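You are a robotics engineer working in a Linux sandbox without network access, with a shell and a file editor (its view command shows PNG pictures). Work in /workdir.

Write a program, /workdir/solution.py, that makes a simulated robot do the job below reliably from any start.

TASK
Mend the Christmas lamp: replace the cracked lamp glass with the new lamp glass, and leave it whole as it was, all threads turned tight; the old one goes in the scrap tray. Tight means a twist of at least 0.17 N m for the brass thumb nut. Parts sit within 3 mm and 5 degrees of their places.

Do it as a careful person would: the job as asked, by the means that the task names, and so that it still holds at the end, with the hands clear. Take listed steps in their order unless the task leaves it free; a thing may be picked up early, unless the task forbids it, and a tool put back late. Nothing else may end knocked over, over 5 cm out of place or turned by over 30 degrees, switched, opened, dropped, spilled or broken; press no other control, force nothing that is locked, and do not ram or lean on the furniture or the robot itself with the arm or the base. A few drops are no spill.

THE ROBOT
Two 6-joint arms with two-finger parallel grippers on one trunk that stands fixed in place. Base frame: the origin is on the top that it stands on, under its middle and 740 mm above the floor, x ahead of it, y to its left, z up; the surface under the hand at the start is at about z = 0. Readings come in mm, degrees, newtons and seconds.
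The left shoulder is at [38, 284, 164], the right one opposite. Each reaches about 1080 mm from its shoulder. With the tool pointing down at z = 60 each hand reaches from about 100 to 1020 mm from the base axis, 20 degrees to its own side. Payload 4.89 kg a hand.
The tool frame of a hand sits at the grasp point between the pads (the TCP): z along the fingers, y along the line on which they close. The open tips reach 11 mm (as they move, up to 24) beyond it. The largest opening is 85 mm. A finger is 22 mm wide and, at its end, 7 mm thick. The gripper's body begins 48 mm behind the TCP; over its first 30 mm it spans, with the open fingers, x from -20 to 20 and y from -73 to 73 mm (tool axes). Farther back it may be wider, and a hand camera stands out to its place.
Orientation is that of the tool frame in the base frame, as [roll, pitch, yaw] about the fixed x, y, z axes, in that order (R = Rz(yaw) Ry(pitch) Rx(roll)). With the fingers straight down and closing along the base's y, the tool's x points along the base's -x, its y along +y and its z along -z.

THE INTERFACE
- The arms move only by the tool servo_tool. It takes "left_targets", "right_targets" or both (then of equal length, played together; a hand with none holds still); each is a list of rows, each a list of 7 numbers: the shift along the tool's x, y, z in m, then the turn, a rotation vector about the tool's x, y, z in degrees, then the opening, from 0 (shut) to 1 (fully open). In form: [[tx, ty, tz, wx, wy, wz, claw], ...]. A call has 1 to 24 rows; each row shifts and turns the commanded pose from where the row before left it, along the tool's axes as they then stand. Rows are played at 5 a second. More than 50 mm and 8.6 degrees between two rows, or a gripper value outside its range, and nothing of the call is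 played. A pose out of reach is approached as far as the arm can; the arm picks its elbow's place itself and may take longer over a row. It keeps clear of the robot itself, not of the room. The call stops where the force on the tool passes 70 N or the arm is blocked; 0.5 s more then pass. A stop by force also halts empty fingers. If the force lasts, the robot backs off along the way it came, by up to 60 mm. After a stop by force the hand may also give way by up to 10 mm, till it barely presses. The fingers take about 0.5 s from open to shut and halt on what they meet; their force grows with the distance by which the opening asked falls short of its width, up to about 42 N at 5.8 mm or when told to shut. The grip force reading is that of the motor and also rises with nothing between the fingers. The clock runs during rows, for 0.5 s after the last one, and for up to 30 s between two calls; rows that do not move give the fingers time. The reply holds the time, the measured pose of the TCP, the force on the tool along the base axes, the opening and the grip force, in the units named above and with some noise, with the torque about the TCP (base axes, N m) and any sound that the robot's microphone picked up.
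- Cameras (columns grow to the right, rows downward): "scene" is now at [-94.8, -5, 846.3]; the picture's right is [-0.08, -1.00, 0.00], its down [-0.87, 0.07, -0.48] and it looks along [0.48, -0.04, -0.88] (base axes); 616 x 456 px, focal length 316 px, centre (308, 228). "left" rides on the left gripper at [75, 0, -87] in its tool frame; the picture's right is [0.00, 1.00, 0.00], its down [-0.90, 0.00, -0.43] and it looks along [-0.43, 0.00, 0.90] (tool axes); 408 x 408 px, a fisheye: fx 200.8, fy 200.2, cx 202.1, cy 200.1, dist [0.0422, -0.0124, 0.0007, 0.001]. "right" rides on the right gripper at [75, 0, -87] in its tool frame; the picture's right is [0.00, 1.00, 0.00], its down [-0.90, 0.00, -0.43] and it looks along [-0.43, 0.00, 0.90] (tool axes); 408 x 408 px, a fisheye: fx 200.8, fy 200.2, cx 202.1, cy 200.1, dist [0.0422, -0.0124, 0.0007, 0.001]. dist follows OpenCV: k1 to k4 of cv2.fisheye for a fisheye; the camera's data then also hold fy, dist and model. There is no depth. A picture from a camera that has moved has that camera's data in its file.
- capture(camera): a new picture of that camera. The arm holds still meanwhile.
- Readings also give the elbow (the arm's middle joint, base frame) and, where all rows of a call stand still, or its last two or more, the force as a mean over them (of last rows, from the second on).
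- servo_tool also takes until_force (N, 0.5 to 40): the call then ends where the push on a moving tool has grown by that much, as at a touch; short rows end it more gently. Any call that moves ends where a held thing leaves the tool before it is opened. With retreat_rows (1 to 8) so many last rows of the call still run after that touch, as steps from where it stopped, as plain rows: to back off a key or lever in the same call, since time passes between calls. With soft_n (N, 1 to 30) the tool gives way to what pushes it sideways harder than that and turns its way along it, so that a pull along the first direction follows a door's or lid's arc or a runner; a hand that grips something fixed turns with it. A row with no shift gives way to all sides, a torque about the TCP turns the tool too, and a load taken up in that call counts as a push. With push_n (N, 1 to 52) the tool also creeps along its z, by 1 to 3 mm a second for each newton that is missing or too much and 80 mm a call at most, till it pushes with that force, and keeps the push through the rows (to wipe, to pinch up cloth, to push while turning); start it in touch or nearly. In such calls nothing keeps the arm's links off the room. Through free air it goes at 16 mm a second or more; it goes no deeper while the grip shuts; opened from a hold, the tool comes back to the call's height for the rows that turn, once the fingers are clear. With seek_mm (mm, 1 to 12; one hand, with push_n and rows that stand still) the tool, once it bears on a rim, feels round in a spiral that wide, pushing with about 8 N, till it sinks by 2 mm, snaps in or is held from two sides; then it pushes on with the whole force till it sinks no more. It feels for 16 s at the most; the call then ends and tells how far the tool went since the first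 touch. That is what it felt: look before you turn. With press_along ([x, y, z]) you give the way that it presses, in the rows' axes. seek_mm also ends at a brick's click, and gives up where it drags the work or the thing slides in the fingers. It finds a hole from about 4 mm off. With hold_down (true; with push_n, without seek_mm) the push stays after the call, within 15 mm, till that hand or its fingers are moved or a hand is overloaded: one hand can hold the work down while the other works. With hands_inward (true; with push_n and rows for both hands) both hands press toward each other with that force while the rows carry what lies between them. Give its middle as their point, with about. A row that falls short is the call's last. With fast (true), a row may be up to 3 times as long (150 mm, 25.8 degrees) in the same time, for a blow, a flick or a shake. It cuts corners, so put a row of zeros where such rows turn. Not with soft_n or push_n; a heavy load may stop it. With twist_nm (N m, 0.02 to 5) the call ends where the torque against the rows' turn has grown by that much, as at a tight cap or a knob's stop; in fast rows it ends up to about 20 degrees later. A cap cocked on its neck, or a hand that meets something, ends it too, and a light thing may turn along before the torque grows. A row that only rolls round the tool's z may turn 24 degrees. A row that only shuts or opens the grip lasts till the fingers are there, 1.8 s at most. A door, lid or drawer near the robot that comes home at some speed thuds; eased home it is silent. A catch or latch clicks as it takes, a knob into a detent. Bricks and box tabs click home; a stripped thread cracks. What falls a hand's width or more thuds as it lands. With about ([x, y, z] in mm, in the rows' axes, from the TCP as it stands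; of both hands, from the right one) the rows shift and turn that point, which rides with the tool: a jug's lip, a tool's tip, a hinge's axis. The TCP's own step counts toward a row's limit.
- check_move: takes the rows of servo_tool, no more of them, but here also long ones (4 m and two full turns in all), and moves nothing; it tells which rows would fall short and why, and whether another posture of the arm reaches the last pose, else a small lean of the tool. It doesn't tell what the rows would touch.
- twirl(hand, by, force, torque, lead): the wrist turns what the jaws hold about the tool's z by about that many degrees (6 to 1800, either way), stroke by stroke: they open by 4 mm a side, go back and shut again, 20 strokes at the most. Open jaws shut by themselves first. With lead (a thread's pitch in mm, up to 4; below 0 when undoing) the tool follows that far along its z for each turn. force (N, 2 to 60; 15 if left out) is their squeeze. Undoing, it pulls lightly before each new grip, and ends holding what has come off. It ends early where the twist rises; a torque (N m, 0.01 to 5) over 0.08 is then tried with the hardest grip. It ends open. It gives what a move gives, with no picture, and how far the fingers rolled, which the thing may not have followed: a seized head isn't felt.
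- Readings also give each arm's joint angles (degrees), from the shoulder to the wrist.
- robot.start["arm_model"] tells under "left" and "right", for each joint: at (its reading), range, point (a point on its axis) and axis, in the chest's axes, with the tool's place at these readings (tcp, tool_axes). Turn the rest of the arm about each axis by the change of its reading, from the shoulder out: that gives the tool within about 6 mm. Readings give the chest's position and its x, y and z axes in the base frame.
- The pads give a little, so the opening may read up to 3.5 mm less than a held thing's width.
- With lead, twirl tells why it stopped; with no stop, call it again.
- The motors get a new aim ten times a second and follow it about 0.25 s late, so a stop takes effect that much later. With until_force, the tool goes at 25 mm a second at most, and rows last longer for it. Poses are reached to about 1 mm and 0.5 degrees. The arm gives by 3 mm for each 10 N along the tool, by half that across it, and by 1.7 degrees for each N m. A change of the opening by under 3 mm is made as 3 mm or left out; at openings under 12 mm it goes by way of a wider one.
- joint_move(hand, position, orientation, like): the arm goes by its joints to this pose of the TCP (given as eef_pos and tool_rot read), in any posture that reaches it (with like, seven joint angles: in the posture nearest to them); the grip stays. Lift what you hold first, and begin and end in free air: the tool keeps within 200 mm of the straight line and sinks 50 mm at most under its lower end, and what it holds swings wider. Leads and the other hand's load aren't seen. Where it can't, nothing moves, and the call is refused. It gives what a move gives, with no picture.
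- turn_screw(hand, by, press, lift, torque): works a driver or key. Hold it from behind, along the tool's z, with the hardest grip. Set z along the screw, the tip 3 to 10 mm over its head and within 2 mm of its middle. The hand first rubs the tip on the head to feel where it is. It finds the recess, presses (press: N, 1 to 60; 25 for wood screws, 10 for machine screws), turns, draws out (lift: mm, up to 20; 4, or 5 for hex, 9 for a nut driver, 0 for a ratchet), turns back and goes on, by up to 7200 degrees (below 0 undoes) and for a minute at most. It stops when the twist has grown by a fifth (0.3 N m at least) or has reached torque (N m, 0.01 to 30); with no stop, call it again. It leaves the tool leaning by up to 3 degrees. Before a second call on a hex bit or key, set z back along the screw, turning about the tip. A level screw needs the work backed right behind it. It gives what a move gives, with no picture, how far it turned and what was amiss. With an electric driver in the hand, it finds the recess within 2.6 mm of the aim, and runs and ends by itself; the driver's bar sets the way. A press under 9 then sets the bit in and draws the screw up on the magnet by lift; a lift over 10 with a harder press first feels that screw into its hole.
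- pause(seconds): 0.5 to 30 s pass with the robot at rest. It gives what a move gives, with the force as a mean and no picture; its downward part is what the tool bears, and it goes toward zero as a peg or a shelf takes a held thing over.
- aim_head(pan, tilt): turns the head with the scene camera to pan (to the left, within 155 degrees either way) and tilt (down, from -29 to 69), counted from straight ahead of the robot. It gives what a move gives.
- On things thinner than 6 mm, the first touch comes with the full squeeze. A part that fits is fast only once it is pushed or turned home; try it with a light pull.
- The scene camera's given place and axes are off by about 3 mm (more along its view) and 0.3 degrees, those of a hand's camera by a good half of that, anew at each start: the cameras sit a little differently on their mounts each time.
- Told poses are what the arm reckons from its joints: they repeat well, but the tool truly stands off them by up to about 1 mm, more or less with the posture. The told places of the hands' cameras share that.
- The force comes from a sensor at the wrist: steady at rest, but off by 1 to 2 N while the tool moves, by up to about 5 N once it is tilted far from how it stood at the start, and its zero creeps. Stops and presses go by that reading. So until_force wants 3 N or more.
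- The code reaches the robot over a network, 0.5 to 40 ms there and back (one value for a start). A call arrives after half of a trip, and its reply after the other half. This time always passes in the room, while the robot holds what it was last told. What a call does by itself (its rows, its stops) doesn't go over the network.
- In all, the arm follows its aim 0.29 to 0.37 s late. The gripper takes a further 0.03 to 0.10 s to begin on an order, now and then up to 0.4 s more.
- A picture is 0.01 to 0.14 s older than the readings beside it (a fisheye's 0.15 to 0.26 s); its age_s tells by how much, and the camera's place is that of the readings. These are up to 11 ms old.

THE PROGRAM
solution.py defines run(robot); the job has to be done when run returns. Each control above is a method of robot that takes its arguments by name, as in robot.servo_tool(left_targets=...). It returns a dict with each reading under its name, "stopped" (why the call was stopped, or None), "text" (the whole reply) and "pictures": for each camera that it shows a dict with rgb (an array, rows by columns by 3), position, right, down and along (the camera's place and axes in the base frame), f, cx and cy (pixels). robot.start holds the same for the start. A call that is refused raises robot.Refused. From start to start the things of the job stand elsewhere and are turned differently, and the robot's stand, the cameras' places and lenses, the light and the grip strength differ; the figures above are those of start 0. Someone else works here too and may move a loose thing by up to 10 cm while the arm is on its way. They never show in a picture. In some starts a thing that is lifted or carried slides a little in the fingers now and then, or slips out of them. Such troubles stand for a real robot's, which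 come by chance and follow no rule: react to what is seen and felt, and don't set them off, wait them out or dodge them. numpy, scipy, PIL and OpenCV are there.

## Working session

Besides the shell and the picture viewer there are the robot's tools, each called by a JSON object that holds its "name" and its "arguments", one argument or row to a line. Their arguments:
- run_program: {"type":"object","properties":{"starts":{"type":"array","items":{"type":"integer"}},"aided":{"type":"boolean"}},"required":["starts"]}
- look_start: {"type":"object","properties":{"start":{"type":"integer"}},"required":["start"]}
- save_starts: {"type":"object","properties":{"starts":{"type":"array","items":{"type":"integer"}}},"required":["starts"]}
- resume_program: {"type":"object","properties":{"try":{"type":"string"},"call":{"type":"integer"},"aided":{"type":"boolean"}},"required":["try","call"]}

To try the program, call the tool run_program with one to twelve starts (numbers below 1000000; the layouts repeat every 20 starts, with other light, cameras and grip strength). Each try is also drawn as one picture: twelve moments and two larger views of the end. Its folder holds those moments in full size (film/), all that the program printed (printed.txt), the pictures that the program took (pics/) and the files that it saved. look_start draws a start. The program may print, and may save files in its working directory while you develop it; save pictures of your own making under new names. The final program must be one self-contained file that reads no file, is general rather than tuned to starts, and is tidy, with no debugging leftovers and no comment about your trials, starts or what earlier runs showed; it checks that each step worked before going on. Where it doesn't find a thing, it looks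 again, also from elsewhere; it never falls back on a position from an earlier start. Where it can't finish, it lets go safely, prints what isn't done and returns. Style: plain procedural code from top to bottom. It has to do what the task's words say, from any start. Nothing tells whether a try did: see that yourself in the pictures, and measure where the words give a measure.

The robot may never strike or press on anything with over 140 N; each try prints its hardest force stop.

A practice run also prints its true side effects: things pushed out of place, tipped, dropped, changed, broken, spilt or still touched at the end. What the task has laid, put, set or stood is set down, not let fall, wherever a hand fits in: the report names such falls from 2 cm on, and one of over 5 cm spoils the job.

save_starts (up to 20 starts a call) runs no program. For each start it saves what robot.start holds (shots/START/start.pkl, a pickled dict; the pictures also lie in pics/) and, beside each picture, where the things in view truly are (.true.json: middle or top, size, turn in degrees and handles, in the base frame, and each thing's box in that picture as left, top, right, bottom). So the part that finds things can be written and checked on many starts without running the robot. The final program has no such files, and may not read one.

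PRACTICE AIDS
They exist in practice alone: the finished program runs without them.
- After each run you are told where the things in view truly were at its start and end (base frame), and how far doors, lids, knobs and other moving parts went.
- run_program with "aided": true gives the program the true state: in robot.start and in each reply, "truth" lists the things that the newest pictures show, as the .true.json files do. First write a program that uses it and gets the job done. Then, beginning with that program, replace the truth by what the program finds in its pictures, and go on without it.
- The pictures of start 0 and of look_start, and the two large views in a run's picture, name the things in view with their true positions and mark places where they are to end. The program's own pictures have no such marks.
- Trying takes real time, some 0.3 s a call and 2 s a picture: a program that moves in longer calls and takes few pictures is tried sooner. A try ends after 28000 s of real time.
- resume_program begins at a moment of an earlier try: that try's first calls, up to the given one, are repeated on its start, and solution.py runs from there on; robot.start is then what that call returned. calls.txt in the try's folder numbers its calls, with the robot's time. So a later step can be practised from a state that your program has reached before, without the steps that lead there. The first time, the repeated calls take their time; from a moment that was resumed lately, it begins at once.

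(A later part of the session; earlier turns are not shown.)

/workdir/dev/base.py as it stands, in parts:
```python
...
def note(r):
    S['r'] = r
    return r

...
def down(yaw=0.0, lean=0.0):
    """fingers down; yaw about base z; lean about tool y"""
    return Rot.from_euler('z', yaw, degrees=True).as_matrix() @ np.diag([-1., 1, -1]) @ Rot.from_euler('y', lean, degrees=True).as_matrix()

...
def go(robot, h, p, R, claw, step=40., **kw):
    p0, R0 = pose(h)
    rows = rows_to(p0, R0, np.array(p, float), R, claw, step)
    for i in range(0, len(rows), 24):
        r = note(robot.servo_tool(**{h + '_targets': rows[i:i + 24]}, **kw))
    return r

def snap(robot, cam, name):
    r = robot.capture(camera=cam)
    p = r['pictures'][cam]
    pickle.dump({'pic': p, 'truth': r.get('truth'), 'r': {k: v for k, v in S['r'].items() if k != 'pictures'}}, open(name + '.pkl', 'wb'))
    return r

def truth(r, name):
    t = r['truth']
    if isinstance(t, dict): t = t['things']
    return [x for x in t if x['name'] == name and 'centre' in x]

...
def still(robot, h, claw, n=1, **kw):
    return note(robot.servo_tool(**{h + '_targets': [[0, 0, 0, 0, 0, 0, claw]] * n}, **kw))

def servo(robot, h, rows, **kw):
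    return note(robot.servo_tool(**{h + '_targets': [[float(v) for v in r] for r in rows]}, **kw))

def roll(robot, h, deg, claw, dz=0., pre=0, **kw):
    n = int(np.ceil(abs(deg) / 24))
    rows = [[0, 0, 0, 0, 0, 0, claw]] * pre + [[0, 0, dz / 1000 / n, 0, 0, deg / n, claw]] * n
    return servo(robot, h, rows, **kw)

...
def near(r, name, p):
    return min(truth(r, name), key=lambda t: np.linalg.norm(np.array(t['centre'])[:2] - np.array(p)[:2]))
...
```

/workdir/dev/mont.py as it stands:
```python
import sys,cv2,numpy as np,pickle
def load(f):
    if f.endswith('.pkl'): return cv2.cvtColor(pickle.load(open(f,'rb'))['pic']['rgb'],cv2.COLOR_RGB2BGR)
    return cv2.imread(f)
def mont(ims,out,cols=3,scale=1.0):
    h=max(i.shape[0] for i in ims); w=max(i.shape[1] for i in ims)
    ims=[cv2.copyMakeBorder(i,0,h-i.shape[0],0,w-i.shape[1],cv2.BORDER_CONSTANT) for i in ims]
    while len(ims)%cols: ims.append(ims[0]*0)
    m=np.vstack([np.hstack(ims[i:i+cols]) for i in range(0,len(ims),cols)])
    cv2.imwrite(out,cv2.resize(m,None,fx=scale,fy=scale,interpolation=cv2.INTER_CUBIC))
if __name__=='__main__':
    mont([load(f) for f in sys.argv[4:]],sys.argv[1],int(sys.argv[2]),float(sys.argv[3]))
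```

View /workdir/pics/v1.png

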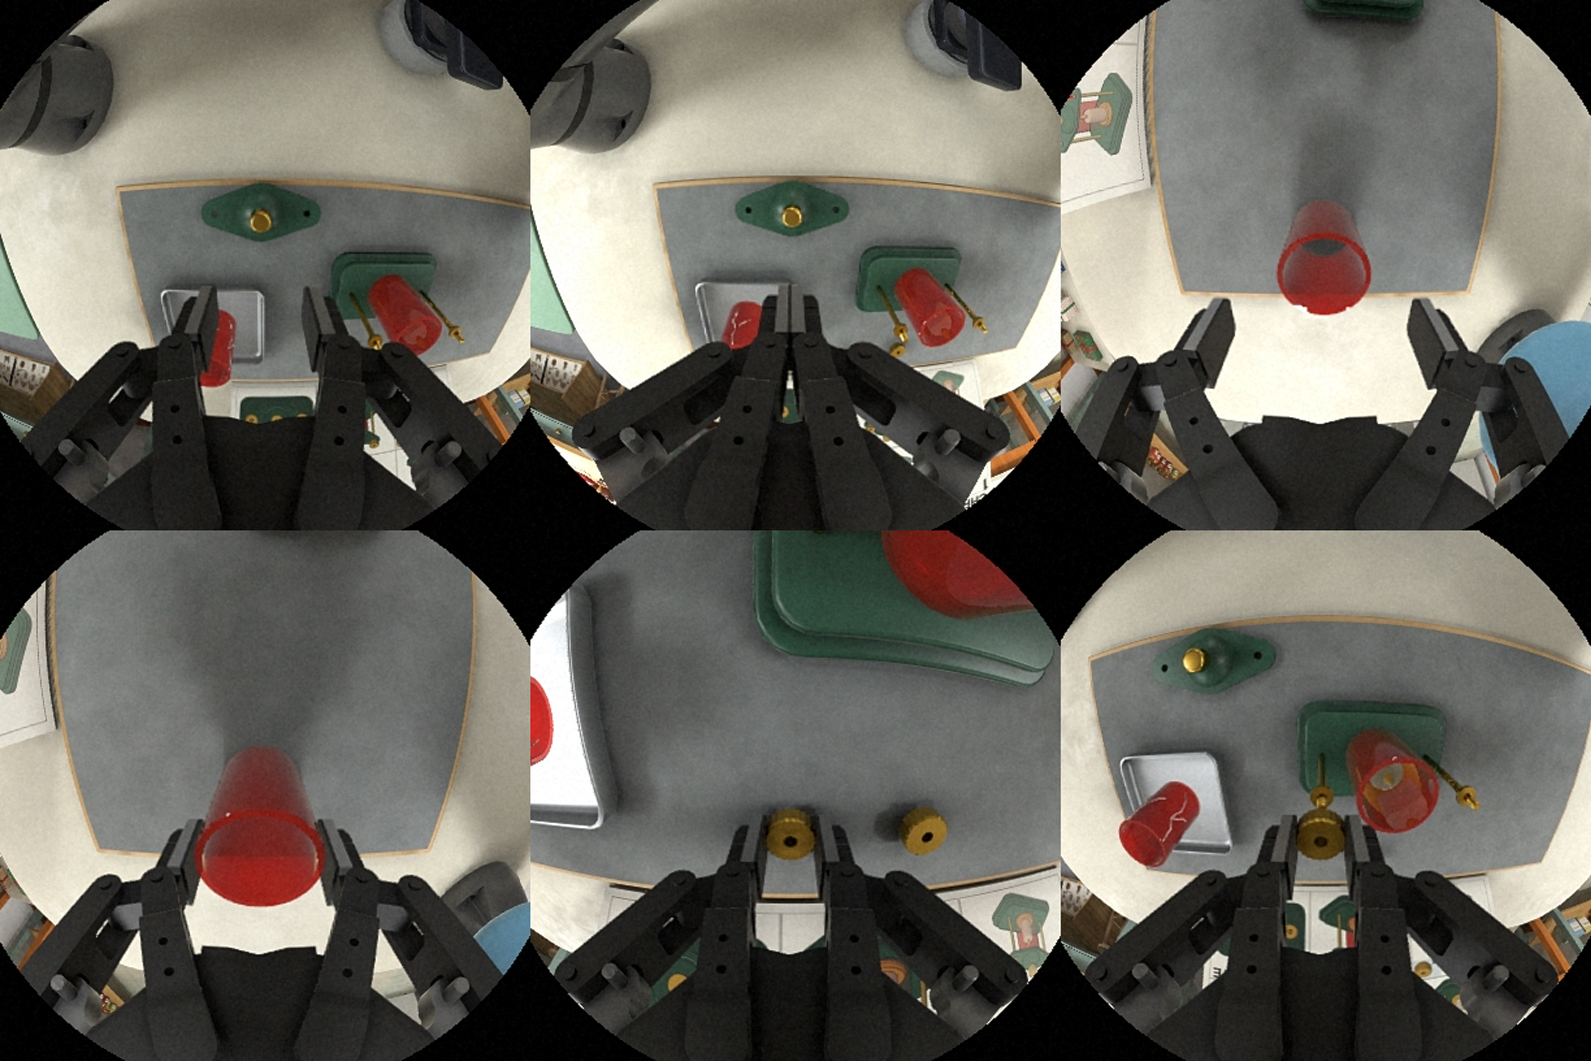

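```bash
cd /workdir; cat dev/base.py > solution.py; cat >> solution.py <<'EOF'

def run(robot):
    h = 'right'
    def rep(tag, r):
        c = robot.capture(camera=h)
        f = truth(c, 'lamp foot'); n = near(c, 'brass thumb nut', [315, -70])
        print(tag, 'yaw', r[h + '_tool_rot'][2], 'z', r[h + '_eef_pos'][2], 'F', r[h + '_force'], 'Tz', r[h + '_wrist_torque'][2], 'foot', f and (f[0]['centre'], f[0]['yaw'], f[0]['tilt']), 'nut', n['centre'], n['yaw'], [l for l in r['text'].split('\n') if not l.startswith(('left', 'right', 'chest', 'head', 'clock'))])
    rep('start', note(robot.pause(seconds=.5)))
    rep('hard', still(robot, h, 0, 2))
    for i in range(8):
        rep('tight', roll(robot, h, 3, 0))
    rep('push', servo(robot, h, [[0, 0, .001, 0, 0, 0, 0]] * 4))
    for i in range(10):
        rep('tight', roll(robot, h, 3, 0))
    rep('open', still(robot, h, 33 / 85, 2))
    rep('shut', still(robot, h, 0, 2))
    for i in range(12):
        rep('loose', roll(robot, h, -3, 0))
    rep('slow', servo(robot, h, [[0, 0, 0, 0, 0, 2, 0]] * 24, twist_nm=.22))
    rep('pause', note(robot.pause(seconds=.5)))
    rep('lift', servo(robot, h, [[0, 0, -.001, 0, 0, 0, 0]] * 6 + [[0, 0, 0, 0, 0, 0, 0]] * 3))
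    rep('down', servo(robot, h, [[0, 0, .001, 0, 0, 0, 0]] * 6 + [[0, 0, 0, 0, 0, 0, 0]] * 3))
    rep('push', servo(robot, h, [[0, 0, .001, 0, 0, 0, 0]] * 9))
    for i in range(10):
        rep('strip', roll(robot, h, 6, 0))
EOF
```

```text
(no output)
```

{"name": "resume_program", "arguments": {
  "try": "008_start0",
  "call": 254,
  "aided": true
}}

```text
start 0: the program ran to its end; ended at 403 s after 100 calls; force stops 0; side effects: xl roof is still touched; xl nut1 is still touched; picture: runs/009_start0/film.png
truly, at the start (base frame, mm): new lamp glass middle [347.0, 238.0, 52.0], turned -175.0 degrees; lamp roof middle [315.0, -20.0, 135.0], turned -90.0 degrees; brass thumb nut middle [315.0, 30.0, 128.0], turned -90.0 degrees; brass thumb nut middle [315.0, -70.0, 128.0], turned -90.0 degrees; cracked lamp glass middle [315.0, -20.0, 74.0], turned -90.0 degrees; scrap tray top [375.0, -240.0, 13.0], turned -90.0 degrees; scrap tray middle [375.0, -240.0, 19.0], turned -90.0 degrees; lamp leaflet middle [610.0, -20.0, 133.0], turned -90.0 degrees; lamp foot middle [315.0, -20.0, 70.0], turned -90.0 degrees; grey project board middle [345.0, -20.0, 5.0], turned -90.0 degrees
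truly, at the end (base frame, mm): new lamp glass middle [317.0, -21.0, 74.0], turned -175.0 degrees; lamp roof middle [316.0, -20.0, 135.0], turned -90.0 degrees; brass thumb nut middle [446.0, -10.0, 17.0], turned 81.0 degrees; brass thumb nut middle [316.0, -71.0, 128.0], turned 80.0 degrees; cracked lamp glass middle [376.0, -240.0, 56.0], turned -90.0 degrees; scrap tray top [375.0, -240.0, 13.0], turned -90.0 degrees; lamp foot middle [316.0, -21.0, 70.0], turned -90.0 degrees; grey project board middle [345.0, -20.0, 5.0], turned -90.0 degrees; scrap tray middle [375.0, -240.0, 19.0], turned -90.0 degrees; lamp leaflet middle [610.0, -20.0, 133.0], turned -90.0 degrees
-70.0, 129.0] 107.0 []
loose yaw 157.7 z 149.3 F [1.4, -0.8, 5.0] Tz -0.07 foot ([316.0, -20.0, 70.0], -90.0, 0) nut [315.0, -70.0, 129.0] 110.0 []
loose yaw 160.7 z 149.3 F [1.2, -0.6, 3.9] Tz -0.04 foot ([316.0, -20.0, 70.0], -90.0, 0) nut [315.0, -70.0, 129.0] 113.0 []
loose yaw 163.8 z 149.3 F [1.5, -1.6, 4.8] Tz -0.05 foot ([316.0, -20.0, 70.0], -90.0, 0) nut [315.0, -70.0, 129.0] 116.0 []
loose yaw 166.7 z 149.3 F [-1.1, -0.4, 4.8] Tz -0.03 foot ([316.0, -20.0, 70.0], -90.0, 0) nut [315.0, -70.0, 129.0] 119.0 []
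slow yaw 139.4 z 149.1 F [-0.3, 0.7, 0.0] Tz -0.22 foot ([316.0, -20.0, 70.0], -90.0, 0) nut [315.0, -70.0, 128.0] 94.0 ['stopped in row 16 (right hand): the torque grew by the amount asked; the commanded pose is now the measured one']
pause yaw 139.6 z 149.1 F [-0.1, 0.7, -0.2] Tz -0.11 foot ([316.0, -20.0, 70.0], -90.0, 0) nut [315.0, -70.0, 128.0] 95.0 []
lift yaw 139.8 z 151.5 F [-0.4, 2.0, -12.7] Tz -0.05 foot ([315.0, -21.0, 71.0], -90.0, 1) nut [315.0, -70.0, 131.0] 95.0 []
down yaw 139.9 z 150.1 F [-2.3, -6.6, -1.0] Tz 0.03 foot ([316.0, -22.0, 70.0], -90.0, 0) nut [315.0, -71.0, 129.0] 95.0 []
push yaw 139.8 z 148.5 F [-4.3, -11.3, 18.5] Tz -0.01 foot ([316.0, -22.0, 70.0], -90.0, 0) nut [316.0, -72.0, 128.0] 95.0 []
strip yaw 134.3 z 146.9 F [-6.9, -11.1, 16.2] Tz 0.22 foot ([316.0, -22.0, 70.0], -90.0, 0) nut [316.0, -72.0, 128.0] 93.0 []
strip yaw 128.5 z 146.2 F [-5.3, -7.3, 12.1] Tz 0.24 foot ([316.0, -22.0, 70.0], -90.0, 0) nut [316.0, -72.0, 128.0] 89.0 []
strip yaw 122.5 z 145.0 F [-5.4, -6.4, 10.2] Tz 0.24 foot ([316.0, -22.0, 70.0], -90.0, 0) nut [316.0, -72.0, 128.0] 88.0 []
strip yaw 116.2 z 144.5 F [-6.0, -7.4, 10.2] Tz 0.25 foot ([316.0, -21.0, 70.0], -90.0, 0) nut [316.0, -71.0, 128.0] 87.0 []
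strip yaw 110.4 z 144.5 F [-5.6, -9.1, 9.9] Tz 0.24 foot ([316.0, -21.0, 70.0], -90.0, 0) nut [316.0, -71.0, 128.0] 86.0 []
strip yaw 104.0 z 144.6 F [-4.7, -5.6, 9.2] Tz 0.05 foot ([316.0, -21.0, 70.0], -90.0, 0) nut [316.0, -71.0, 128.0] 86.0 []
strip yaw 98.3 z 144.8 F [-3.7, -4.0, 7.3] Tz 0.28 foot ([316.0, -21.0, 70.0], -90.0, 0) nut [316.0, -71.0, 128.0] 85.0 []
strip yaw 92.6 z 144.7 F [-4.5, -3.9, 7.8] Tz 0.4 foot ([316.0, -21.0, 70.0], -90.0, 0) nut [316.0, -71.0, 128.0] 82.0 []
strip yaw 86.3 z 144.6 F [-3.5, -3.0, 7.0] Tz 0.33 foot ([316.0, -21.0, 70.0], -90.0, 0) nut [316.0, -71.0, 128.0] 80.0 []
strip yaw 80.4 z 144.6 F [-3.7, -1.5, 7.6] Tz 0.25 foot ([316.0, -21.0, 70.0], -90.0, 0) nut [316.0, -71.0, 128.0] 80.0 []
```

```bash
cd /workdir; cat runs/009_start0/printed.txt | cut -c1-230; cat dev/base.py > solution.py; cat >> solution.py <<'EOF'

def run(robot):
    h = 'right'
    note(robot.pause(seconds=.5))
    def rep(tag, r, name, what):
        c = snap(robot, h, name)
        f = truth(c, 'lamp foot'); n = near(c, what, r[h + '_eef_pos'])
        print(tag, 'p', r[h + '_eef_pos'], r[h + '_tool_rot'], 'F', r[h + '_force'], 'o', r[h + '_opening'], 'foot', f and (f[0]['centre'], f[0]['yaw'], f[0]['tilt']), 'it', n['centre'], n['yaw'], n['tilt'], n['foot_top_z'], (r['stopped'] or '')[-60:])
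    L = np.array([315.6, -20, 0])
    P = np.array([222, -179, 0])
    for i in range(4):
        go(robot, h, P + [0, 0, 80], down(0), .5)
        r = go(robot, h, P + [0, 0, 55], down(0), .5)
        rep('grip', still(robot, h, 0, 3), 'ra%d' % i, 'lamp roof')
        r = go(robot, h, P + [0, 0, 90], down(0), 0, step=10); rep('lift', r, 'rb%d' % i, 'lamp roof')
        if r[h + '_opening'] > 15: break
    go(robot, h, P + [0, 0, 220], down(0), 0)
    rep('over', go(robot, h, L + [0, 0, 220], down(0), 0), 'rc', 'lamp roof')
    for k, (dx, dy, a) in enumerate([(0, 0, 0), (1, 0, 0), (-1, 0, 0), (2, 0, 0), (-2, 0, 0), (0, 2, 0), (0, -2, 0), (0, 0, 2), (3, 0, 0), (-3, 0, 0), (0, 0, 0)]):
        go(robot, h, L + [dx, dy, 190], down(a), 0)
        rep('over %s' % ((dx, dy, a),), go(robot, h, L + [dx, dy, 181], down(a), 0), 'rd%d' % k, 'lamp roof')
        rep('   set', servo(robot, h, [[0, 0, .002, 0, 0, 0, 0]] * 12, until_force=4), 're%d' % k, 'lamp roof')
        if k < 10: servo(robot, h, [[0, 0, -.005, 0, 0, 0, 0]] * 4)
    still(robot, h, .5)
    rep('clear', go(robot, h, L + [0, 0, 200], down(0), .5), 'rf', 'lamp roof')
    go(robot, h, L + [0, -50, 175], down(0), .5); snap(robot, h, 'p0')
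    go(robot, h, L + [0, 50, 175], down(0), .5); snap(robot, h, 'p1')
    go(robot, h, L + [0, 0, 200], down(90), .5); snap(robot, h, 'p2')
    OP, CL = 33 / 85, 21 / 85
    P = np.array([445.5, -80, 0])
    W = 'brass thumb nut'
    go(robot, h, P + [0, 0, 200], down(0), .5)
    for i in range(4):
        go(robot, h, P + [0, 0, 60], down(0), .5)
        go(robot, h, P + [0, 0, 36], down(0), .5)
        rep('grip', still(robot, h, CL, 3), 'na%d' % i, W)
        r = go(robot, h, P + [0, 0, 70], down(0), CL, step=10); rep('lift', r, 'nb%d' % i, W)
        if r[h + '_opening'] > 23: break
    go(robot, h, P + [0, 0, 200], down(0), CL)
    N = L + [0, -50, 0]
    rep('over', go(robot, h, N + [0, 0, 200], down(0), CL), 'nc', W)
    for k, (dx, dy) in enumerate([(0, 0), (1, 0), (-1, 0), (2, 0), (-2, 0), (0, 2), (0, -2), (3, 0), (-3, 0), (0, 4), (0, 0)]):
        go(robot, h, N + [dx, dy, 172], down(0), CL)
        rep('over %s' % ((dx, dy),), go(robot, h, N + [dx, dy, 162], down(0), CL), 'nd%d' % k, W)
        rep('   set', servo(robot, h, [[0, 0, .001, 0, 0, 0, CL]] * 14, until_force=4), 'ne%d' % k, W)
        if k < 10: servo(robot, h, [[0, 0, -.005, 0, 0, 0, CL]] * 2)
EOF
```

```text
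start yaw -175.3 z 151.3 F [-0.6, -0.3, 0.5] Tz -0.03 foot ([316.0, -20.0, 70.0], -90.0, 0) nut [316.0, -70.0, 129.0] 109.0 []
hard yaw -175.3 z 151.3 F [-0.6, 1.1, -0.5] Tz 0.04 foot ([316.0, -20.0, 70.0], -90.0, 0) nut [316.0, -70.0, 129.0] 109.0 []
tight yaw -178.0 z 151.3 F [0.0, -0.2, -0.1] Tz 0.06 foot ([316.0, -20.0, 70.0], -90.0, 0) nut [316.0, -70.0, 129.0] 106.0 []
tight yaw 179.1 z 151.3 F [-0.1, -0.5, 1.3] Tz 0.01 foot ([316.0, -20.0, 70.0], -90.0, 0) nut [316.0, -70.0, 128.0] 103.0 []
tight yaw 176.1 z 151.3 F [-0.9, -0.7, 1.0] Tz 0.07 foot ([316.0, -20.0, 70.0], -90.0, 0) nut [316.0, -70.0, 128.0] 100.0 []
tight yaw 173.2 z 151.3 F [-0.1, -0.2, 0.0] Tz 0.18 foot ([316.0, -20.0, 70.0], -90.0, 0) nut [316.0, -70.0, 128.0] 97.0 []
tight yaw 170.3 z 151.3 F [-0.4, -0.2, 0.0] Tz 0.2 foot ([316.0, -20.0, 70.0], -90.0, 0) nut [315.0, -70.0, 128.0] 95.0 []
tight yaw 167.2 z 151.3 F [-0.2, 0.0, -0.5] Tz 0.26 foot ([316.0, -20.0, 70.0], -90.0, 0) nut [315.0, -70.0, 128.0] 92.0 []
tight yaw 164.5 z 151.3 F [-0.6, -0.3, 0.1] Tz 0.28 foot ([316.0, -20.0, 70.0], -90.0, 0) nut [315.0, -70.0, 128.0] 90.0 []
tight yaw 161.5 z 151.3 F [-0.2, 0.0, 0.2] Tz 0.31 foot ([316.0, -20.0, 70.0], -90.0, 0) nut [315.0, -70.0, 128.0] 88.0 []
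push yaw 161.2 z 151.3 F [-2.4, -1.5, 10.6] Tz 0.17 foot ([316.0, -20.0, 70.0], -90.0, 0) nut [315.0, -70.0, 128.0] 88.0 []
tight yaw 158.5 z 151.1 F [-2.0, -2.2, 10.7] Tz 0.38 foot ([316.0, -20.0, 70.0], -90.0, 0) nut [315.0, -70.0, 128.0] 87.0 []
tight yaw 155.6 z 151.0 F [-2.0, -1.7, 10.4] Tz 0.38 foot ([316.0, -20.0, 70.0], -90.0, 0) nut [315.0, -70.0, 128.0] 85.0 []
tight yaw 152.5 z 150.8 F [-1.7, -1.7, 7.8] Tz 0.38 foot ([316.0, -20.0, 70.0], -90.0, 0) nut [315.0, -70.0, 128.0] 84.0 []
tight yaw 149.4 z 150.5 F [-1.6, -1.8, 6.9] Tz 0.31 foot ([316.0, -20.0, 70.0], -90.0, 0) nut [315.0, -70.0, 128.0] 84.0 []
tight yaw 146.3 z 150.3 F [-1.9, -1.9, 7.7] Tz 0.27 foot ([316.0, -20.0, 70.0], -90.0, 0) nut [315.0, -70.0, 128.0] 84.0 []
tight yaw 143.0 z 150.0 F [-2.2, -2.2, 7.5] Tz 0.22 foot ([316.0, -20.0, 70.0], -90.0, 0) nut [315.0, -70.0, 128.0] 84.0 []
tight yaw 140.3 z 149.8 F [0.7, -1.1, 7.5] Tz 0.17 foot ([316.0, -20.0, 70.0], -90.0, 0) nut [315.0, -70.0, 128.0] 84.0 []
tight yaw 137.1 z 149.6 F [-0.9, -1.0, 4.6] Tz 0.14 foot ([316.0, -20.0, 70.0], -90.0, 0) nut [315.0, -70.0, 128.0] 84.0 []
tight yaw 134.1 z 149.4 F [-1.8, -0.4, 4.8] Tz 0.06 foot ([316.0, -20.0, 70.0], -90.0, 0) nut [315.0, -70.0, 128.0] 84.0 []
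tight yaw 130.9 z 149.2 F [0.5, -0.8, 4.4] Tz 0.11 foot ([316.0, -20.0, 70.0], -90.0, 0) nut [315.0, -70.0, 128.0] 84.0 []
open yaw 130.9 z 149.2 F [-0.8, 0.1, -0.3] Tz 0.0 foot ([316.0, -20.0, 70.0], -90.0, 0) nut [315.0, -70.0, 128.0] 84.0 []
shut yaw 130.8 z 149.3 F [-1.5, -0.4, 1.1] Tz 0.01 foot ([316.0, -20.0, 70.0], -90.0, 0) nut [315.0, -70.0, 128.0] 84.0 []
loose yaw 133.2 z 149.3 F [-1.7, -0.9, 5.2] Tz -0.37 foot ([316.0, -20.0, 70.0], -90.0, 0) nut [315.0, -70.0, 128.0] 86.0 []
loose yaw 136.3 z 149.3 F [-0.7, -0.6, 5.8] Tz -0.28 foot ([316.0, -20.0, 70.0], -90.0, 0) nut [315.0, -70.0, 128.0] 89.0 []
loose yaw 139.3 z 149.3 F [-1.6, -0.9, 5.7] Tz -0.23 foot ([316.0, -20.0, 70.0], -90.0, 0) nut [315.0, -70.0, 128.0] 91.0 []
loose yaw 142.3 z 149.3 F [-1.5, -1.7, 6.1] Tz -0.22 foot ([316.0, -20.0, 70.0], -90.0, 0) nut [315.0, -70.0, 128.0] 94.0 []
loose yaw 145.3 z 149.3 F [1.8, -1.4, 4.9] Tz -0.16 foot ([316.0, -20.0, 70.0], -90.0, 0) nut [315.0, -70.0, 128.0] 97.0 []
loose yaw 148.6 z 149.3 F [-1.5, -1.3, 5.1] Tz -0.14 foot ([316.0, -20.0, 70.0], -90.0, 0) nut [315.0, -70.0, 128.0] 101.0 []
loose yaw 151.6 z 149.3 F [1.9, -0.7, 5.4] Tz -0.11 foot ([316.0, -20.0, 70.0], -90.0, 0) nut [315.0, -70.0, 128.0] 104.0 []
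loose yaw 154.6 z 149.3 F [1.3, -0.9, 5.1] Tz -0.08 foot ([316.0, -20.0, 70.0], -90.0, 0) nut [315.0, -70.0, 129.0] 107.0 []
loose yaw 157.7 z 149.3 F [1.4, -0.8, 5.0] Tz -0.07 foot ([316.0, -20.0, 70.0], -90.0, 0) nut [315.0, -70.0, 129.0] 110.0 []
loose yaw 160.7 z 149.3 F [1.2, -0.6, 3.9] Tz -0.04 foot ([316.0, -20.0, 70.0], -90.0, 0) nut [315.0, -70.0, 129.0] 113.0 []
loose yaw 163.8 z 149.3 F [1.5, -1.6, 4.8] Tz -0.05 foot ([316.0, -20.0, 70.0], -90.0, 0) nut [315.0, -70.0, 129.0] 116.0 []
loose yaw 166.7 z 149.3 F [-1.1, -0.4, 4.8] Tz -0.03 foot ([316.0, -20.0, 70.0], -90.0, 0) nut [315.0, -70.0, 129.0] 119.0 []
slow yaw 139.4 z 149.1 F [-0.3, 0.7, 0.0] Tz -0.22 foot ([316.0, -20.0, 70.0], -90.0, 0) nut [315.0, -70.0, 128.0] 94.0 ['stopped in row 16 (right hand): the torque grew by the amount asked; the commanded pose is now the measured 
pause yaw 139.6 z 149.1 F [-0.1, 0.7, -0.2] Tz -0.11 foot ([316.0, -20.0, 70.0], -90.0, 0) nut [315.0, -70.0, 128.0] 95.0 []
lift yaw 139.8 z 151.5 F [-0.4, 2.0, -12.7] Tz -0.05 foot ([315.0, -21.0, 71.0], -90.0, 1) nut [315.0, -70.0, 131.0] 95.0 []
down yaw 139.9 z 150.1 F [-2.3, -6.6, -1.0] Tz 0.03 foot ([316.0, -22.0, 70.0], -90.0, 0) nut [315.0, -71.0, 129.0] 95.0 []
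push yaw 139.8 z 148.5 F [-4.3, -11.3, 18.5] Tz -0.01 foot ([316.0, -22.0, 70.0], -90.0, 0) nut [316.0, -72.0, 128.0] 95.0 []
strip yaw 134.3 z 146.9 F [-6.9, -11.1, 16.2] Tz 0.22 foot ([316.0, -22.0, 70.0], -90.0, 0) nut [316.0, -72.0, 128.0] 93.0 []
strip yaw 128.5 z 146.2 F [-5.3, -7.3, 12.1] Tz 0.24 foot ([316.0, -22.0, 70.0], -90.0, 0) nut [316.0, -72.0, 128.0] 89.0 []
strip yaw 122.5 z 145.0 F [-5.4, -6.4, 10.2] Tz 0.24 foot ([316.0, -22.0, 70.0], -90.0, 0) nut [316.0, -72.0, 128.0] 88.0 []
strip yaw 116.2 z 144.5 F [-6.0, -7.4, 10.2] Tz 0.25 foot ([316.0, -21.0, 70.0], -90.0, 0) nut [316.0, -71.0, 128.0] 87.0 []
strip yaw 110.4 z 144.5 F [-5.6, -9.1, 9.9] Tz 0.24 foot ([316.0, -21.0, 70.0], -90.0, 0) nut [316.0, -71.0, 128.0] 86.0 []
strip yaw 104.0 z 144.6 F [-4.7, -5.6, 9.2] Tz 0.05 foot ([316.0, -21.0, 70.0], -90.0, 0) nut [316.0, -71.0, 128.0] 86.0 []
strip yaw 98.3 z 144.8 F [-3.7, -4.0, 7.3] Tz 0.28 foot ([316.0, -21.0, 70.0], -90.0, 0) nut [316.0, -71.0, 128.0] 85.0 []
strip yaw 92.6 z 144.7 F [-4.5, -3.9, 7.8] Tz 0.4 foot ([316.0, -21.0, 70.0], -90.0, 0) nut [316.0, -71.0, 128.0] 82.0 []
strip yaw 86.3 z 144.6 F [-3.5, -3.0, 7.0] Tz 0.33 foot ([316.0, -21.0, 70.0], -90.0, 0) nut [316.0, -71.0, 128.0] 80.0 []
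strip yaw 80.4 z 144.6 F [-3.7, -1.5, 7.6] Tz 0.25 foot ([316.0, -21.0, 70.0], -90.0, 0) nut [316.0, -71.0, 128.0] 80.0 []
```

{"name": "resume_program", "arguments": {
  "try": "008_start0",
  "call": 190,
  "aided": true
}}

```text
start 0: the program ran to its end; ended at 405 s after 159 calls; force stops 0; side effects: xl nut1 is still touched; picture: runs/010_start0/film.png
truly, at the start (base frame, mm): new lamp glass middle [347.0, 238.0, 52.0], turned -175.0 degrees; lamp roof middle [315.0, -20.0, 135.0], turned -90.0 degrees; brass thumb nut middle [315.0, 30.0, 128.0], turned -90.0 degrees; brass thumb nut middle [315.0, -70.0, 128.0], turned -90.0 degrees; cracked lamp glass middle [315.0, -20.0, 74.0], turned -90.0 degrees; scrap tray top [375.0, -240.0, 13.0], turned -90.0 degrees; scrap tray middle [375.0, -240.0, 19.0], turned -90.0 degrees; lamp leaflet middle [610.0, -20.0, 133.0], turned -90.0 degrees; lamp foot middle [315.0, -20.0, 70.0], turned -90.0 degrees; grey project board middle [345.0, -20.0, 5.0], turned -90.0 degrees
truly, at the end (base frame, mm): new lamp glass middle [316.0, -23.0, 74.0], turned -175.0 degrees; lamp roof middle [222.0, -180.0, 29.0], turned -90.0 degrees; brass thumb nut middle [445.0, -10.0, 17.0], turned 81.0 degrees; brass thumb nut middle [315.0, -70.0, 139.0], turned 103.0 degrees; cracked lamp glass middle [376.0, -241.0, 56.0], turned -90.0 degrees; scrap tray top [375.0, -240.0, 13.0], turned -90.0 degrees; lamp foot middle [315.0, -23.0, 70.0], turned -90.0 degrees; grey project board middle [345.0, -20.0, 5.0], turned -90.0 degrees; scrap tray middle [375.0, -240.0, 19.0], turned -90.0 degrees; lamp leaflet middle [610.0, -20.0, 133.0], turned -90.0 degrees
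.0], -90.0, 0) it [314.0, -71.0, 137.0] 103.0 1 [130.0, 145.0] ose now lies on the row's line, as far along as the tool got
over (0, 2) p [315.0, -68.3, 162.0] [-179.8, 0.0, 179.9] F [-0.8, 0.3, -0.9] o 24.5 foot ([315.0, -22.0, 70.0], -90.0, 0) it [315.0, -69.0, 143.0] 103.0 1 [135.0, 151.0] 
   set p [315.1, -68.1, 157.8] [-179.8, 0.0, 179.9] F [-0.3, 0.1, -0.3] o 24.5 foot ([315.0, -22.0, 70.0], -90.0, 0) it [315.0, -69.0, 139.0] 103.0 1 [131.0, 146.0] ose now lies on the row's line, as far along as the tool got
over (0, -2) p [315.5, -72.2, 162.4] [179.7, 0.1, 179.9] F [-0.1, 0.0, -0.6] o 24.5 foot ([315.0, -22.0, 70.0], -90.0, 0) it [316.0, -72.0, 143.0] 103.0 0 [135.0, 151.0] 
   set p [315.1, -72.0, 153.8] [179.8, 0.0, 179.8] F [-0.7, 0.3, 0.3] o 24.5 foot ([315.0, -22.0, 70.0], -90.0, 0) it [315.0, -72.0, 134.0] 103.0 0 [127.0, 142.0] ose now lies on the row's line, as far along as the tool got
over (3, 0) p [319.1, -70.1, 162.6] [179.7, 0.1, 179.8] F [0.0, -0.2, -0.5] o 24.5 foot ([315.0, -23.0, 70.0], -90.0, 0) it [319.0, -70.0, 143.0] 103.0 0 [136.0, 151.0] 
   set p [319.5, -70.3, 157.8] [179.7, 0.0, 179.8] F [0.2, 0.2, 0.3] o 24.5 foot ([315.0, -23.0, 70.0], -90.0, 0) it [319.0, -70.0, 139.0] 103.0 0 [131.0, 146.0] ose now lies on the row's line, as far along as the tool got
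over (-3, 0) p [312.6, -70.2, 162.2] [-179.8, 0.0, -179.7] F [-0.3, -0.1, -0.5] o 24.5 foot ([315.0, -23.0, 70.0], -90.0, 0) it [312.0, -70.0, 143.0] 103.0 1 [135.0, 151.0] 
   set p [312.2, -70.1, 157.8] [-179.8, 0.0, -179.7] F [-0.1, 0.1, 0.7] o 24.5 foot ([315.0, -23.0, 70.0], -90.0, 0) it [312.0, -70.0, 139.0] 103.0 1 [131.0, 146.0] ose now lies on the row's line, as far along as the tool got
over (0, 4) p [315.7, -66.3, 161.8] [179.8, 0.0, -179.7] F [-0.8, -0.3, 0.3] o 24.5 foot ([315.0, -23.0, 70.0], -90.0, 0) it [315.0, -66.0, 143.0] 103.0 0 [135.0, 150.0] 
   set p [315.4, -66.4, 157.9] [179.8, 0.0, -179.7] F [-0.1, -0.2, 0.6] o 24.5 foot ([315.0, -23.0, 70.0], -90.0, 0) it [315.0, -66.0, 138.0] 103.0 0 [131.0, 146.0] ose now lies on the row's line, as far along as the tool got
over (0, 0) p [315.4, -70.4, 162.0] [179.8, 0.0, 179.8] F [-0.4, -0.3, -0.1] o 24.5 foot ([315.0, -23.0, 70.0], -90.0, 0) it [315.0, -71.0, 143.0] 103.0 0 [135.0, 150.0] 
   set p [315.0, -69.7, 157.8] [179.8, 0.0, 179.8] F [0.0, 0.0, 0.1] o 24.5 foot ([315.0, -23.0, 70.0], -90.0, 0) it [315.0, -70.0, 139.0] 103.0 0 [131.0, 146.0] ose now lies on the row's line, as far along as the tool got
```

```bash
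cd /workdir; cat runs/010_start0/printed.txt | cut -c1-260
```

```text
grip p [222.5, -178.8, 55.0] [179.7, 0.0, -180.0] F [-0.4, -1.0, -0.3] o 22.0 foot ([315.0, -20.0, 70.0], -90.0, 0) it [222.0, -179.0, 29.0] -90.0 0 [9.0, 48.0] 
lift p [222.3, -178.8, 90.1] [-179.8, 0.0, -180.0] F [-0.2, -0.6, -1.8] o 22.0 foot ([315.0, -20.0, 70.0], -90.0, 0) it [222.0, -179.0, 64.0] -90.0 1 [44.0, 84.0] 
over p [316.1, -19.7, 219.9] [-179.6, -0.1, 180.0] F [-0.6, -0.4, 0.2] o 0.0 foot ([315.0, -20.0, 70.0], -90.0, 0) it [222.0, -180.0, 29.0] -90.0 0 [9.0, 48.0] 
over (0, 0, 0) p [315.6, -20.9, 180.5] [180.0, -0.1, -180.0] F [-0.4, -0.1, 0.6] o 0.0 foot ([315.0, -20.0, 70.0], -90.0, 0) it [222.0, -180.0, 29.0] -90.0 0 [9.0, 48.0] 
   set p [315.7, -20.0, 156.9] [180.0, -0.1, -180.0] F [0.3, -0.8, 0.1] o 0.0 foot ([315.0, -20.0, 70.0], -90.0, 0) it [222.0, -180.0, 29.0] -90.0 0 [9.0, 48.0] 
over (1, 0, 0) p [316.8, -20.3, 181.2] [-179.9, 0.4, 180.0] F [-0.2, -0.5, 0.4] o 0.0 foot ([315.0, -20.0, 70.0], -90.0, 0) it [222.0, -180.0, 29.0] -90.0 0 [9.0, 48.0] 
   set p [316.8, -20.2, 157.7] [180.0, 0.4, 180.0] F [-0.1, -0.4, 0.1] o 0.0 foot ([315.0, -20.0, 70.0], -90.0, 0) it [222.0, -180.0, 29.0] -90.0 0 [9.0, 48.0] 
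over (-1, 0, 0) p [314.3, -20.6, 181.2] [-180.0, -0.1, -180.0] F [0.2, 0.0, 0.7] o 0.0 foot ([315.0, -20.0, 70.0], -90.0, 0) it [222.0, -180.0, 29.0] -90.0 0 [9.0, 48.0] 
   set p [314.6, -20.0, 157.0] [-180.0, -0.1, -180.0] F [-0.5, -0.1, 0.8] o 0.0 foot ([315.0, -20.0, 70.0], -90.0, 0) it [222.0, -180.0, 29.0] -90.0 0 [9.0, 48.0] 
over (2, 0, 0) p [317.9, -19.5, 180.9] [-180.0, -0.1, -180.0] F [-0.1, -0.8, 0.2] o 0.0 foot ([315.0, -20.0, 70.0], -90.0, 0) it [222.0, -180.0, 29.0] -90.0 0 [9.0, 48.0] 
   set p [318.0, -19.5, 157.0] [-180.0, -0.1, -180.0] F [-0.7, 0.0, 0.0] o 0.0 foot ([315.0, -20.0, 70.0], -90.0, 0) it [222.0, -180.0, 29.0] -90.0 0 [9.0, 48.0] 
over (-2, 0, 0) p [313.3, -20.0, 180.7] [-180.0, -0.1, -180.0] F [-0.5, 0.0, 0.3] o 0.0 foot ([315.0, -20.0, 70.0], -90.0, 0) it [222.0, -180.0, 29.0] -90.0 0 [9.0, 48.0] 
   set p [314.1, -19.6, 156.3] [-180.0, -0.1, -180.0] F [-0.7, -0.5, 0.2] o 0.0 foot ([315.0, -20.0, 70.0], -90.0, 0) it [222.0, -180.0, 29.0] -90.0 0 [9.0, 48.0] 
over (0, 2, 0) p [316.1, -17.8, 180.7] [-180.0, -0.1, -180.0] F [0.5, 0.1, 0.0] o 0.0 foot ([315.0, -20.0, 70.0], -90.0, 0) it [222.0, -180.0, 29.0] -90.0 0 [9.0, 48.0] 
   set p [316.3, -17.9, 157.0] [-180.0, -0.1, -180.0] F [0.0, -0.8, 0.5] o 0.0 foot ([315.0, -20.0, 70.0], -90.0, 0) it [222.0, -180.0, 29.0] -90.0 0 [9.0, 48.0] 
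over (0, -2, 0) p [315.8, -22.0, 181.4] [-179.9, 0.4, 180.0] F [-0.3, 0.5, 0.0] o 0.0 foot ([315.0, -20.0, 70.0], -90.0, 0) it [222.0, -180.0, 29.0] -90.0 0 [9.0, 48.0] 
   set p [316.1, -22.2, 157.4] [180.0, 0.4, 180.0] F [0.0, 0.1, 0.6] o 0.0 foot ([315.0, -20.0, 70.0], -90.0, 0) it [222.0, -180.0, 29.0] -90.0 0 [9.0, 48.0] 
over (0, 0, 2) p [315.8, -20.2, 180.2] [180.0, -0.1, -178.0] F [0.0, 0.1, 0.0] o 0.0 foot ([315.0, -20.0, 70.0], -90.0, 0) it [222.0, -180.0, 29.0] -90.0 0 [9.0, 48.0] 
   set p [315.6, -20.2, 156.6] [180.0, -0.1, -178.0] F [0.3, -0.2, 0.4] o 0.0 foot ([315.0, -20.0, 70.0], -90.0, 0) it [222.0, -180.0, 29.0] -90.0 0 [9.0, 48.0] 
over (3, 0, 0) p [318.8, -19.8, 180.8] [-180.0, -0.1, 180.0] F [0.1, -0.3, -0.1] o 0.0 foot ([315.0, -20.0, 70.0], -90.0, 0) it [222.0, -180.0, 29.0] -90.0 0 [9.0, 48.0] 
   set p [318.9, -20.4, 157.2] [-180.0, -0.1, 180.0] F [0.0, 0.3, -0.3] o 0.0 foot ([315.0, -20.0, 70.0], -90.0, 0) it [222.0, -180.0, 29.0] -90.0 0 [9.0, 48.0] 
over (-3, 0, 0) p [312.0, -20.0, 182.0] [-180.0, -0.1, 180.0] F [-0.6, 0.3, 0.0] o 0.0 foot ([315.0, -20.0, 70.0], -90.0, 0) it [222.0, -180.0, 29.0] -90.0 0 [9.0, 48.0] 
   set p [312.5, -19.8, 157.9] [-180.0, -0.1, 180.0] F [0.1, -0.3, 0.2] o 0.0 foot ([315.0, -20.0, 70.0], -90.0, 0) it [222.0, -180.0, 29.0] -90.0 0 [9.0, 48.0] 
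over (0, 0, 0) p [315.2, -19.6, 180.9] [-180.0, -0.1, 180.0] F [0.1, 0.0, -0.2] o 0.0 foot ([315.0, -20.0, 70.0], -90.0, 0) it [222.0, -180.0, 29.0] -90.0 0 [9.0, 48.0] 
   set p [315.6, -19.3, 157.3] [-180.0, -0.1, 180.0] F [0.2, 0.0, 0.5] o 0.0 foot ([315.0, -20.0, 70.0], -90.0, 0) it [222.0, -180.0, 29.0] -90.0 0 [9.0, 48.0] 
clear p [315.3, -20.3, 199.8] [-180.0, -0.1, 180.0] F [0.4, -0.4, -0.3] o 42.5 foot ([315.0, -20.0, 70.0], -90.0, 0) it [222.0, -180.0, 29.0] -90.0 0 [9.0, 48.0] 
grip p [445.8, -80.1, 35.5] [-179.9, 0.0, 179.8] F [-0.9, 0.4, 0.1] o 24.5 foot ([315.0, -20.0, 70.0], -90.0, 0) it [446.0, -81.0, 17.0] 102.0 0 [9.0, 24.0] 
lift p [445.7, -80.2, 69.8] [-179.9, 0.0, 179.8] F [-0.6, 0.0, -1.7] o 24.5 foot ([315.0, -20.0, 70.0], -90.0, 0) it [446.0, -81.0, 51.0] 102.0 0 [43.0, 58.0] 
over p [315.6, -69.4, 199.7] [180.0, 0.0, 179.8] F [0.2, 0.3, -1.1] o 24.5 foot ([315.0, -20.0, 70.0], -90.0, 0) it [316.0, -70.0, 181.0] 102.0 0 [173.0, 188.0] 
over (0, 0) p [315.9, -70.2, 162.0] [179.9, 0.0, -179.7] F [-0.2, -0.3, -0.1] o 24.5 foot ([315.0, -20.0, 70.0], -90.0, 0) it [316.0, -70.0, 143.0] 103.0 0 [135.0, 150.0] 
   set p [315.8, -69.8, 153.6] [-180.0, 0.0, -179.7] F [-0.6, 0.6, 0.5] o 24.5 foot ([316.0, -20.0, 70.0], -90.0, 0) it [316.0, -70.0, 134.0] 103.0 0 [127.0, 142.0] ose now lies on the row's line, as far along as the tool got
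over (1, 0) p [316.6, -70.2, 162.6] [179.7, 0.0, 179.9] F [-0.8, -0.7, 0.2] o 24.5 foot ([315.0, -22.0, 70.0], -90.0, 0) it [316.0, -70.0, 143.0] 103.0 0 [136.0, 151.0] 
   set p [316.3, -70.4, 157.7] [179.8, 0.0, 179.9] F [-0.4, 0.1, 0.8] o 24.5 foot ([315.0, -22.0, 70.0], -90.0, 0) it [316.0, -70.0, 139.0] 103.0 0 [131.0, 146.0] ose now lies on the row's line, as far along as the tool got
over (-1, 0) p [314.2, -69.9, 162.3] [-179.8, 0.0, -179.6] F [-0.2, -0.7, -0.4] o 24.5 foot ([315.0, -22.0, 70.0], -90.0, 0) it [314.0, -70.0, 143.0] 103.0 1 [136.0, 151.0] 
   set p [314.2, -69.9, 157.9] [-179.7, 0.0, -179.6] F [-0.4, 0.1, 0.2] o 24.5 foot ([315.0, -22.0, 70.0], -90.0, 0) it [314.0, -70.0, 138.0] 103.0 1 [131.0, 146.0] ose now lies on the row's line, as far along as the tool got
over (2, 0) p [317.9, -70.5, 162.5] [-179.8, 0.0, 179.9] F [-0.8, 0.1, -0.1] o 24.5 foot ([315.0, -22.0, 70.0], -90.0, 0) it [318.0, -71.0, 143.0] 103.0 1 [136.0, 151.0] 
   set p [318.1, -70.5, 157.7] [-179.8, 0.0, 179.9] F [-0.5, 0.9, 0.2] o 24.5 foot ([315.0, -22.0, 70.0], -90.0, 0) it [318.0, -71.0, 139.0] 103.0 1 [131.0, 146.0] ose now lies on the row's line, as far along as the tool got
over (-2, 0) p [314.2, -70.6, 161.8] [-179.8, 0.1, -179.6] F [-0.1, 0.0, -0.2] o 24.5 foot ([315.0, -22.0, 70.0], -90.0, 0) it [314.0, -71.0, 143.0] 103.0 1 [135.0, 150.0] 
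   set p [314.3, -70.8, 156.7] [-179.8, 0.0, -179.6] F [-0.5, -0.3, -1.2] o 24.5 foot ([315.0, -22.0, 70.0], -90.0, 0) it [314.0, -71.0, 137.0] 103.0 1 [130.0, 145.0] ose now lies on the row's line, as far along as the tool got
over (0, 2) p [315.0, -68.3, 162.0] [-179.8, 0.0, 179.9] F [-0.8, 0.3, -0.9] o 24.5 foot ([315.0, -22.0, 70.0], -90.0, 0) it [315.0, -69.0, 143.0] 103.0 1 [135.0, 151.0] 
   set p [315.1, -68.1, 157.8] [-179.8, 0.0, 179.9] F [-0.3, 0.1, -0.3] o 24.5 foot ([315.0, -22.0, 70.0], -90.0, 0) it [315.0, -69.0, 139.0] 103.0 1 [131.0, 146.0] ose now lies on the row's line, as far along as the tool got
over (0, -2) p [315.5, -72.2, 162.4] [179.7, 0.1, 179.9] F [-0.1, 0.0, -0.6] o 24.5 foot ([315.0, -22.0, 70.0], -90.0, 0) it [316.0, -72.0, 143.0] 103.0 0 [135.0, 151.0] 
   set p [315.1, -72.0, 153.8] [179.8, 0.0, 179.8] F [-0.7, 0.3, 0.3] o 24.5 foot ([315.0, -22.0, 70.0], -90.0, 0) it [315.0, -72.0, 134.0] 103.0 0 [127.0, 142.0] ose now lies on the row's line, as far along as the tool got
over (3, 0) p [319.1, -70.1, 162.6] [179.7, 0.1, 179.8] F [0.0, -0.2, -0.5] o 24.5 foot ([315.0, -23.0, 70.0], -90.0, 0) it [319.0, -70.0, 143.0] 103.0 0 [136.0, 151.0] 
   set p [319.5, -70.3, 157.8] [179.7, 0.0, 179.8] F [0.2, 0.2, 0.3] o 24.5 foot ([315.0, -23.0, 70.0], -90.0, 0) it [319.0, -70.0, 139.0] 103.0 0 [131.0, 146.0] ose now lies on the row's line, as far along as the tool got
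over (-3, 0) p [312.6, -70.2, 162.2] [-179.8, 0.0, -179.7] F [-0.3, -0.1, -0.5] o 24.5 foot ([315.0, -23.0, 70.0], -90.0, 0) it [312.0, -70.0, 143.0] 103.0 1 [135.0, 151.0] 
   set p [312.2, -70.1, 157.8] [-179.8, 0.0, -179.7] F [-0.1, 0.1, 0.7] o 24.5 foot ([315.0, -23.0, 70.0], -90.0, 0) it [312.0, -70.0, 139.0] 103.0 1 [131.0, 146.0] ose now lies on the row's line, as far along as the tool got
over (0, 4) p [315.7, -66.3, 161.8] [179.8, 0.0, -179.7] F [-0.8, -0.3, 0.3] o 24.5 foot ([315.0, -23.0, 70.0], -90.0, 0) it [315.0, -66.0, 143.0] 103.0 0 [135.0, 150.0] 
   set p [315.4, -66.4, 157.9] [179.8, 0.0, -179.7] F [-0.1, -0.2, 0.6] o 24.5 foot ([315.0, -23.0, 70.0], -90.0, 0) it [315.0, -66.0, 138.0] 103.0 0 [131.0, 146.0] ose now lies on the row's line, as far along as the tool got
over (0, 0) p [315.4, -70.4, 162.0] [179.8, 0.0, 179.8] F [-0.4, -0.3, -0.1] o 24.5 foot ([315.0, -23.0, 70.0], -90.0, 0) it [315.0, -71.0, 143.0] 103.0 0 [135.0, 150.0] 
   set p [315.0, -69.7, 157.8] [179.8, 0.0, 179.8] F [0.0, 0.0, 0.1] o 24.5 foot ([315.0, -23.0, 70.0], -90.0, 0) it [315.0, -70.0, 139.0] 103.0 0 [131.0, 146.0] ose now lies on the row's line, as far along as the tool got
```

```bash
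cd /workdir; sed -n 189,202p runs/010_start0/calls.txt; echo; sed -n 189,202p runs/009_start0/calls.txt; ls runs/010_start0/film; R=runs/010_start0; python3 dev/mont.py pics/v1.png 3 1.3 $R/ra0.pkl $R/rb0.pkl $R/rc.pkl $R/na0.pkl $R/nd0.pkl $R/ne0.pkl; ls runs/009_start0/pics | head -50 | tr '\n' ' '
```

```text
189 249.7 s servo_tool
190 249.7 s capture
191 250.8 s pause
192 252.3 s servo_tool
193 253.2 s servo_tool
194 254.7 s servo_tool
195 254.7 s capture
196 256.2 s servo_tool
197 256.3 s capture
198 257.6 s servo_tool
199 259.3 s servo_tool
200 259.3 s capture
201 260.2 s servo_tool
202 261.1 s servo_tool

189 249.7 s servo_tool
190 249.7 s capture
191 251.2 s servo_tool
192 252.1 s servo_tool
193 253.6 s servo_tool
194 255.3 s servo_tool
195 255.4 s capture
196 257.1 s servo_tool
197 257.1 s capture
198 258.1 s servo_tool
199 258.1 s capture
200 259.0 s servo_tool
201 259.1 s capture
202 262.3 s servo_tool
00_223s.png
01_235s.png
02_250s.png
03_264s.png
04_279s.png
05_294s.png
06_310s.png
07_326s.png
08_345s.png
09_364s.png
10_385s.png
11_405s.png
296_right.json 296_right.png 298_right.json 298_right.png 301_right.json 301_right.png 303_right.json 303_right.png 305_right.json 305_right.png 307_right.json 307_right.png 309_right.json 309_right.png 311_right.json 311_right.png 313_right.json 313_right.png 315_right.json 315_right.png 317_right.json 317_right.png 319_right.json 319_right.png 321_right.json 321_right.png 323_right.json 323_right.png 325_right.json 325_right.png 327_right.json 327_right.png 329_right.json 329_right.png 331_right.json 331_right.png 333_right.json 333_right.png 335_right.json 335_right.png 337_right.json 337_right.png 340_right.json 340_right.png 342_right.json 342_right.png 344_right.json 344_right.png 346_right.json 346_right.png 
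```

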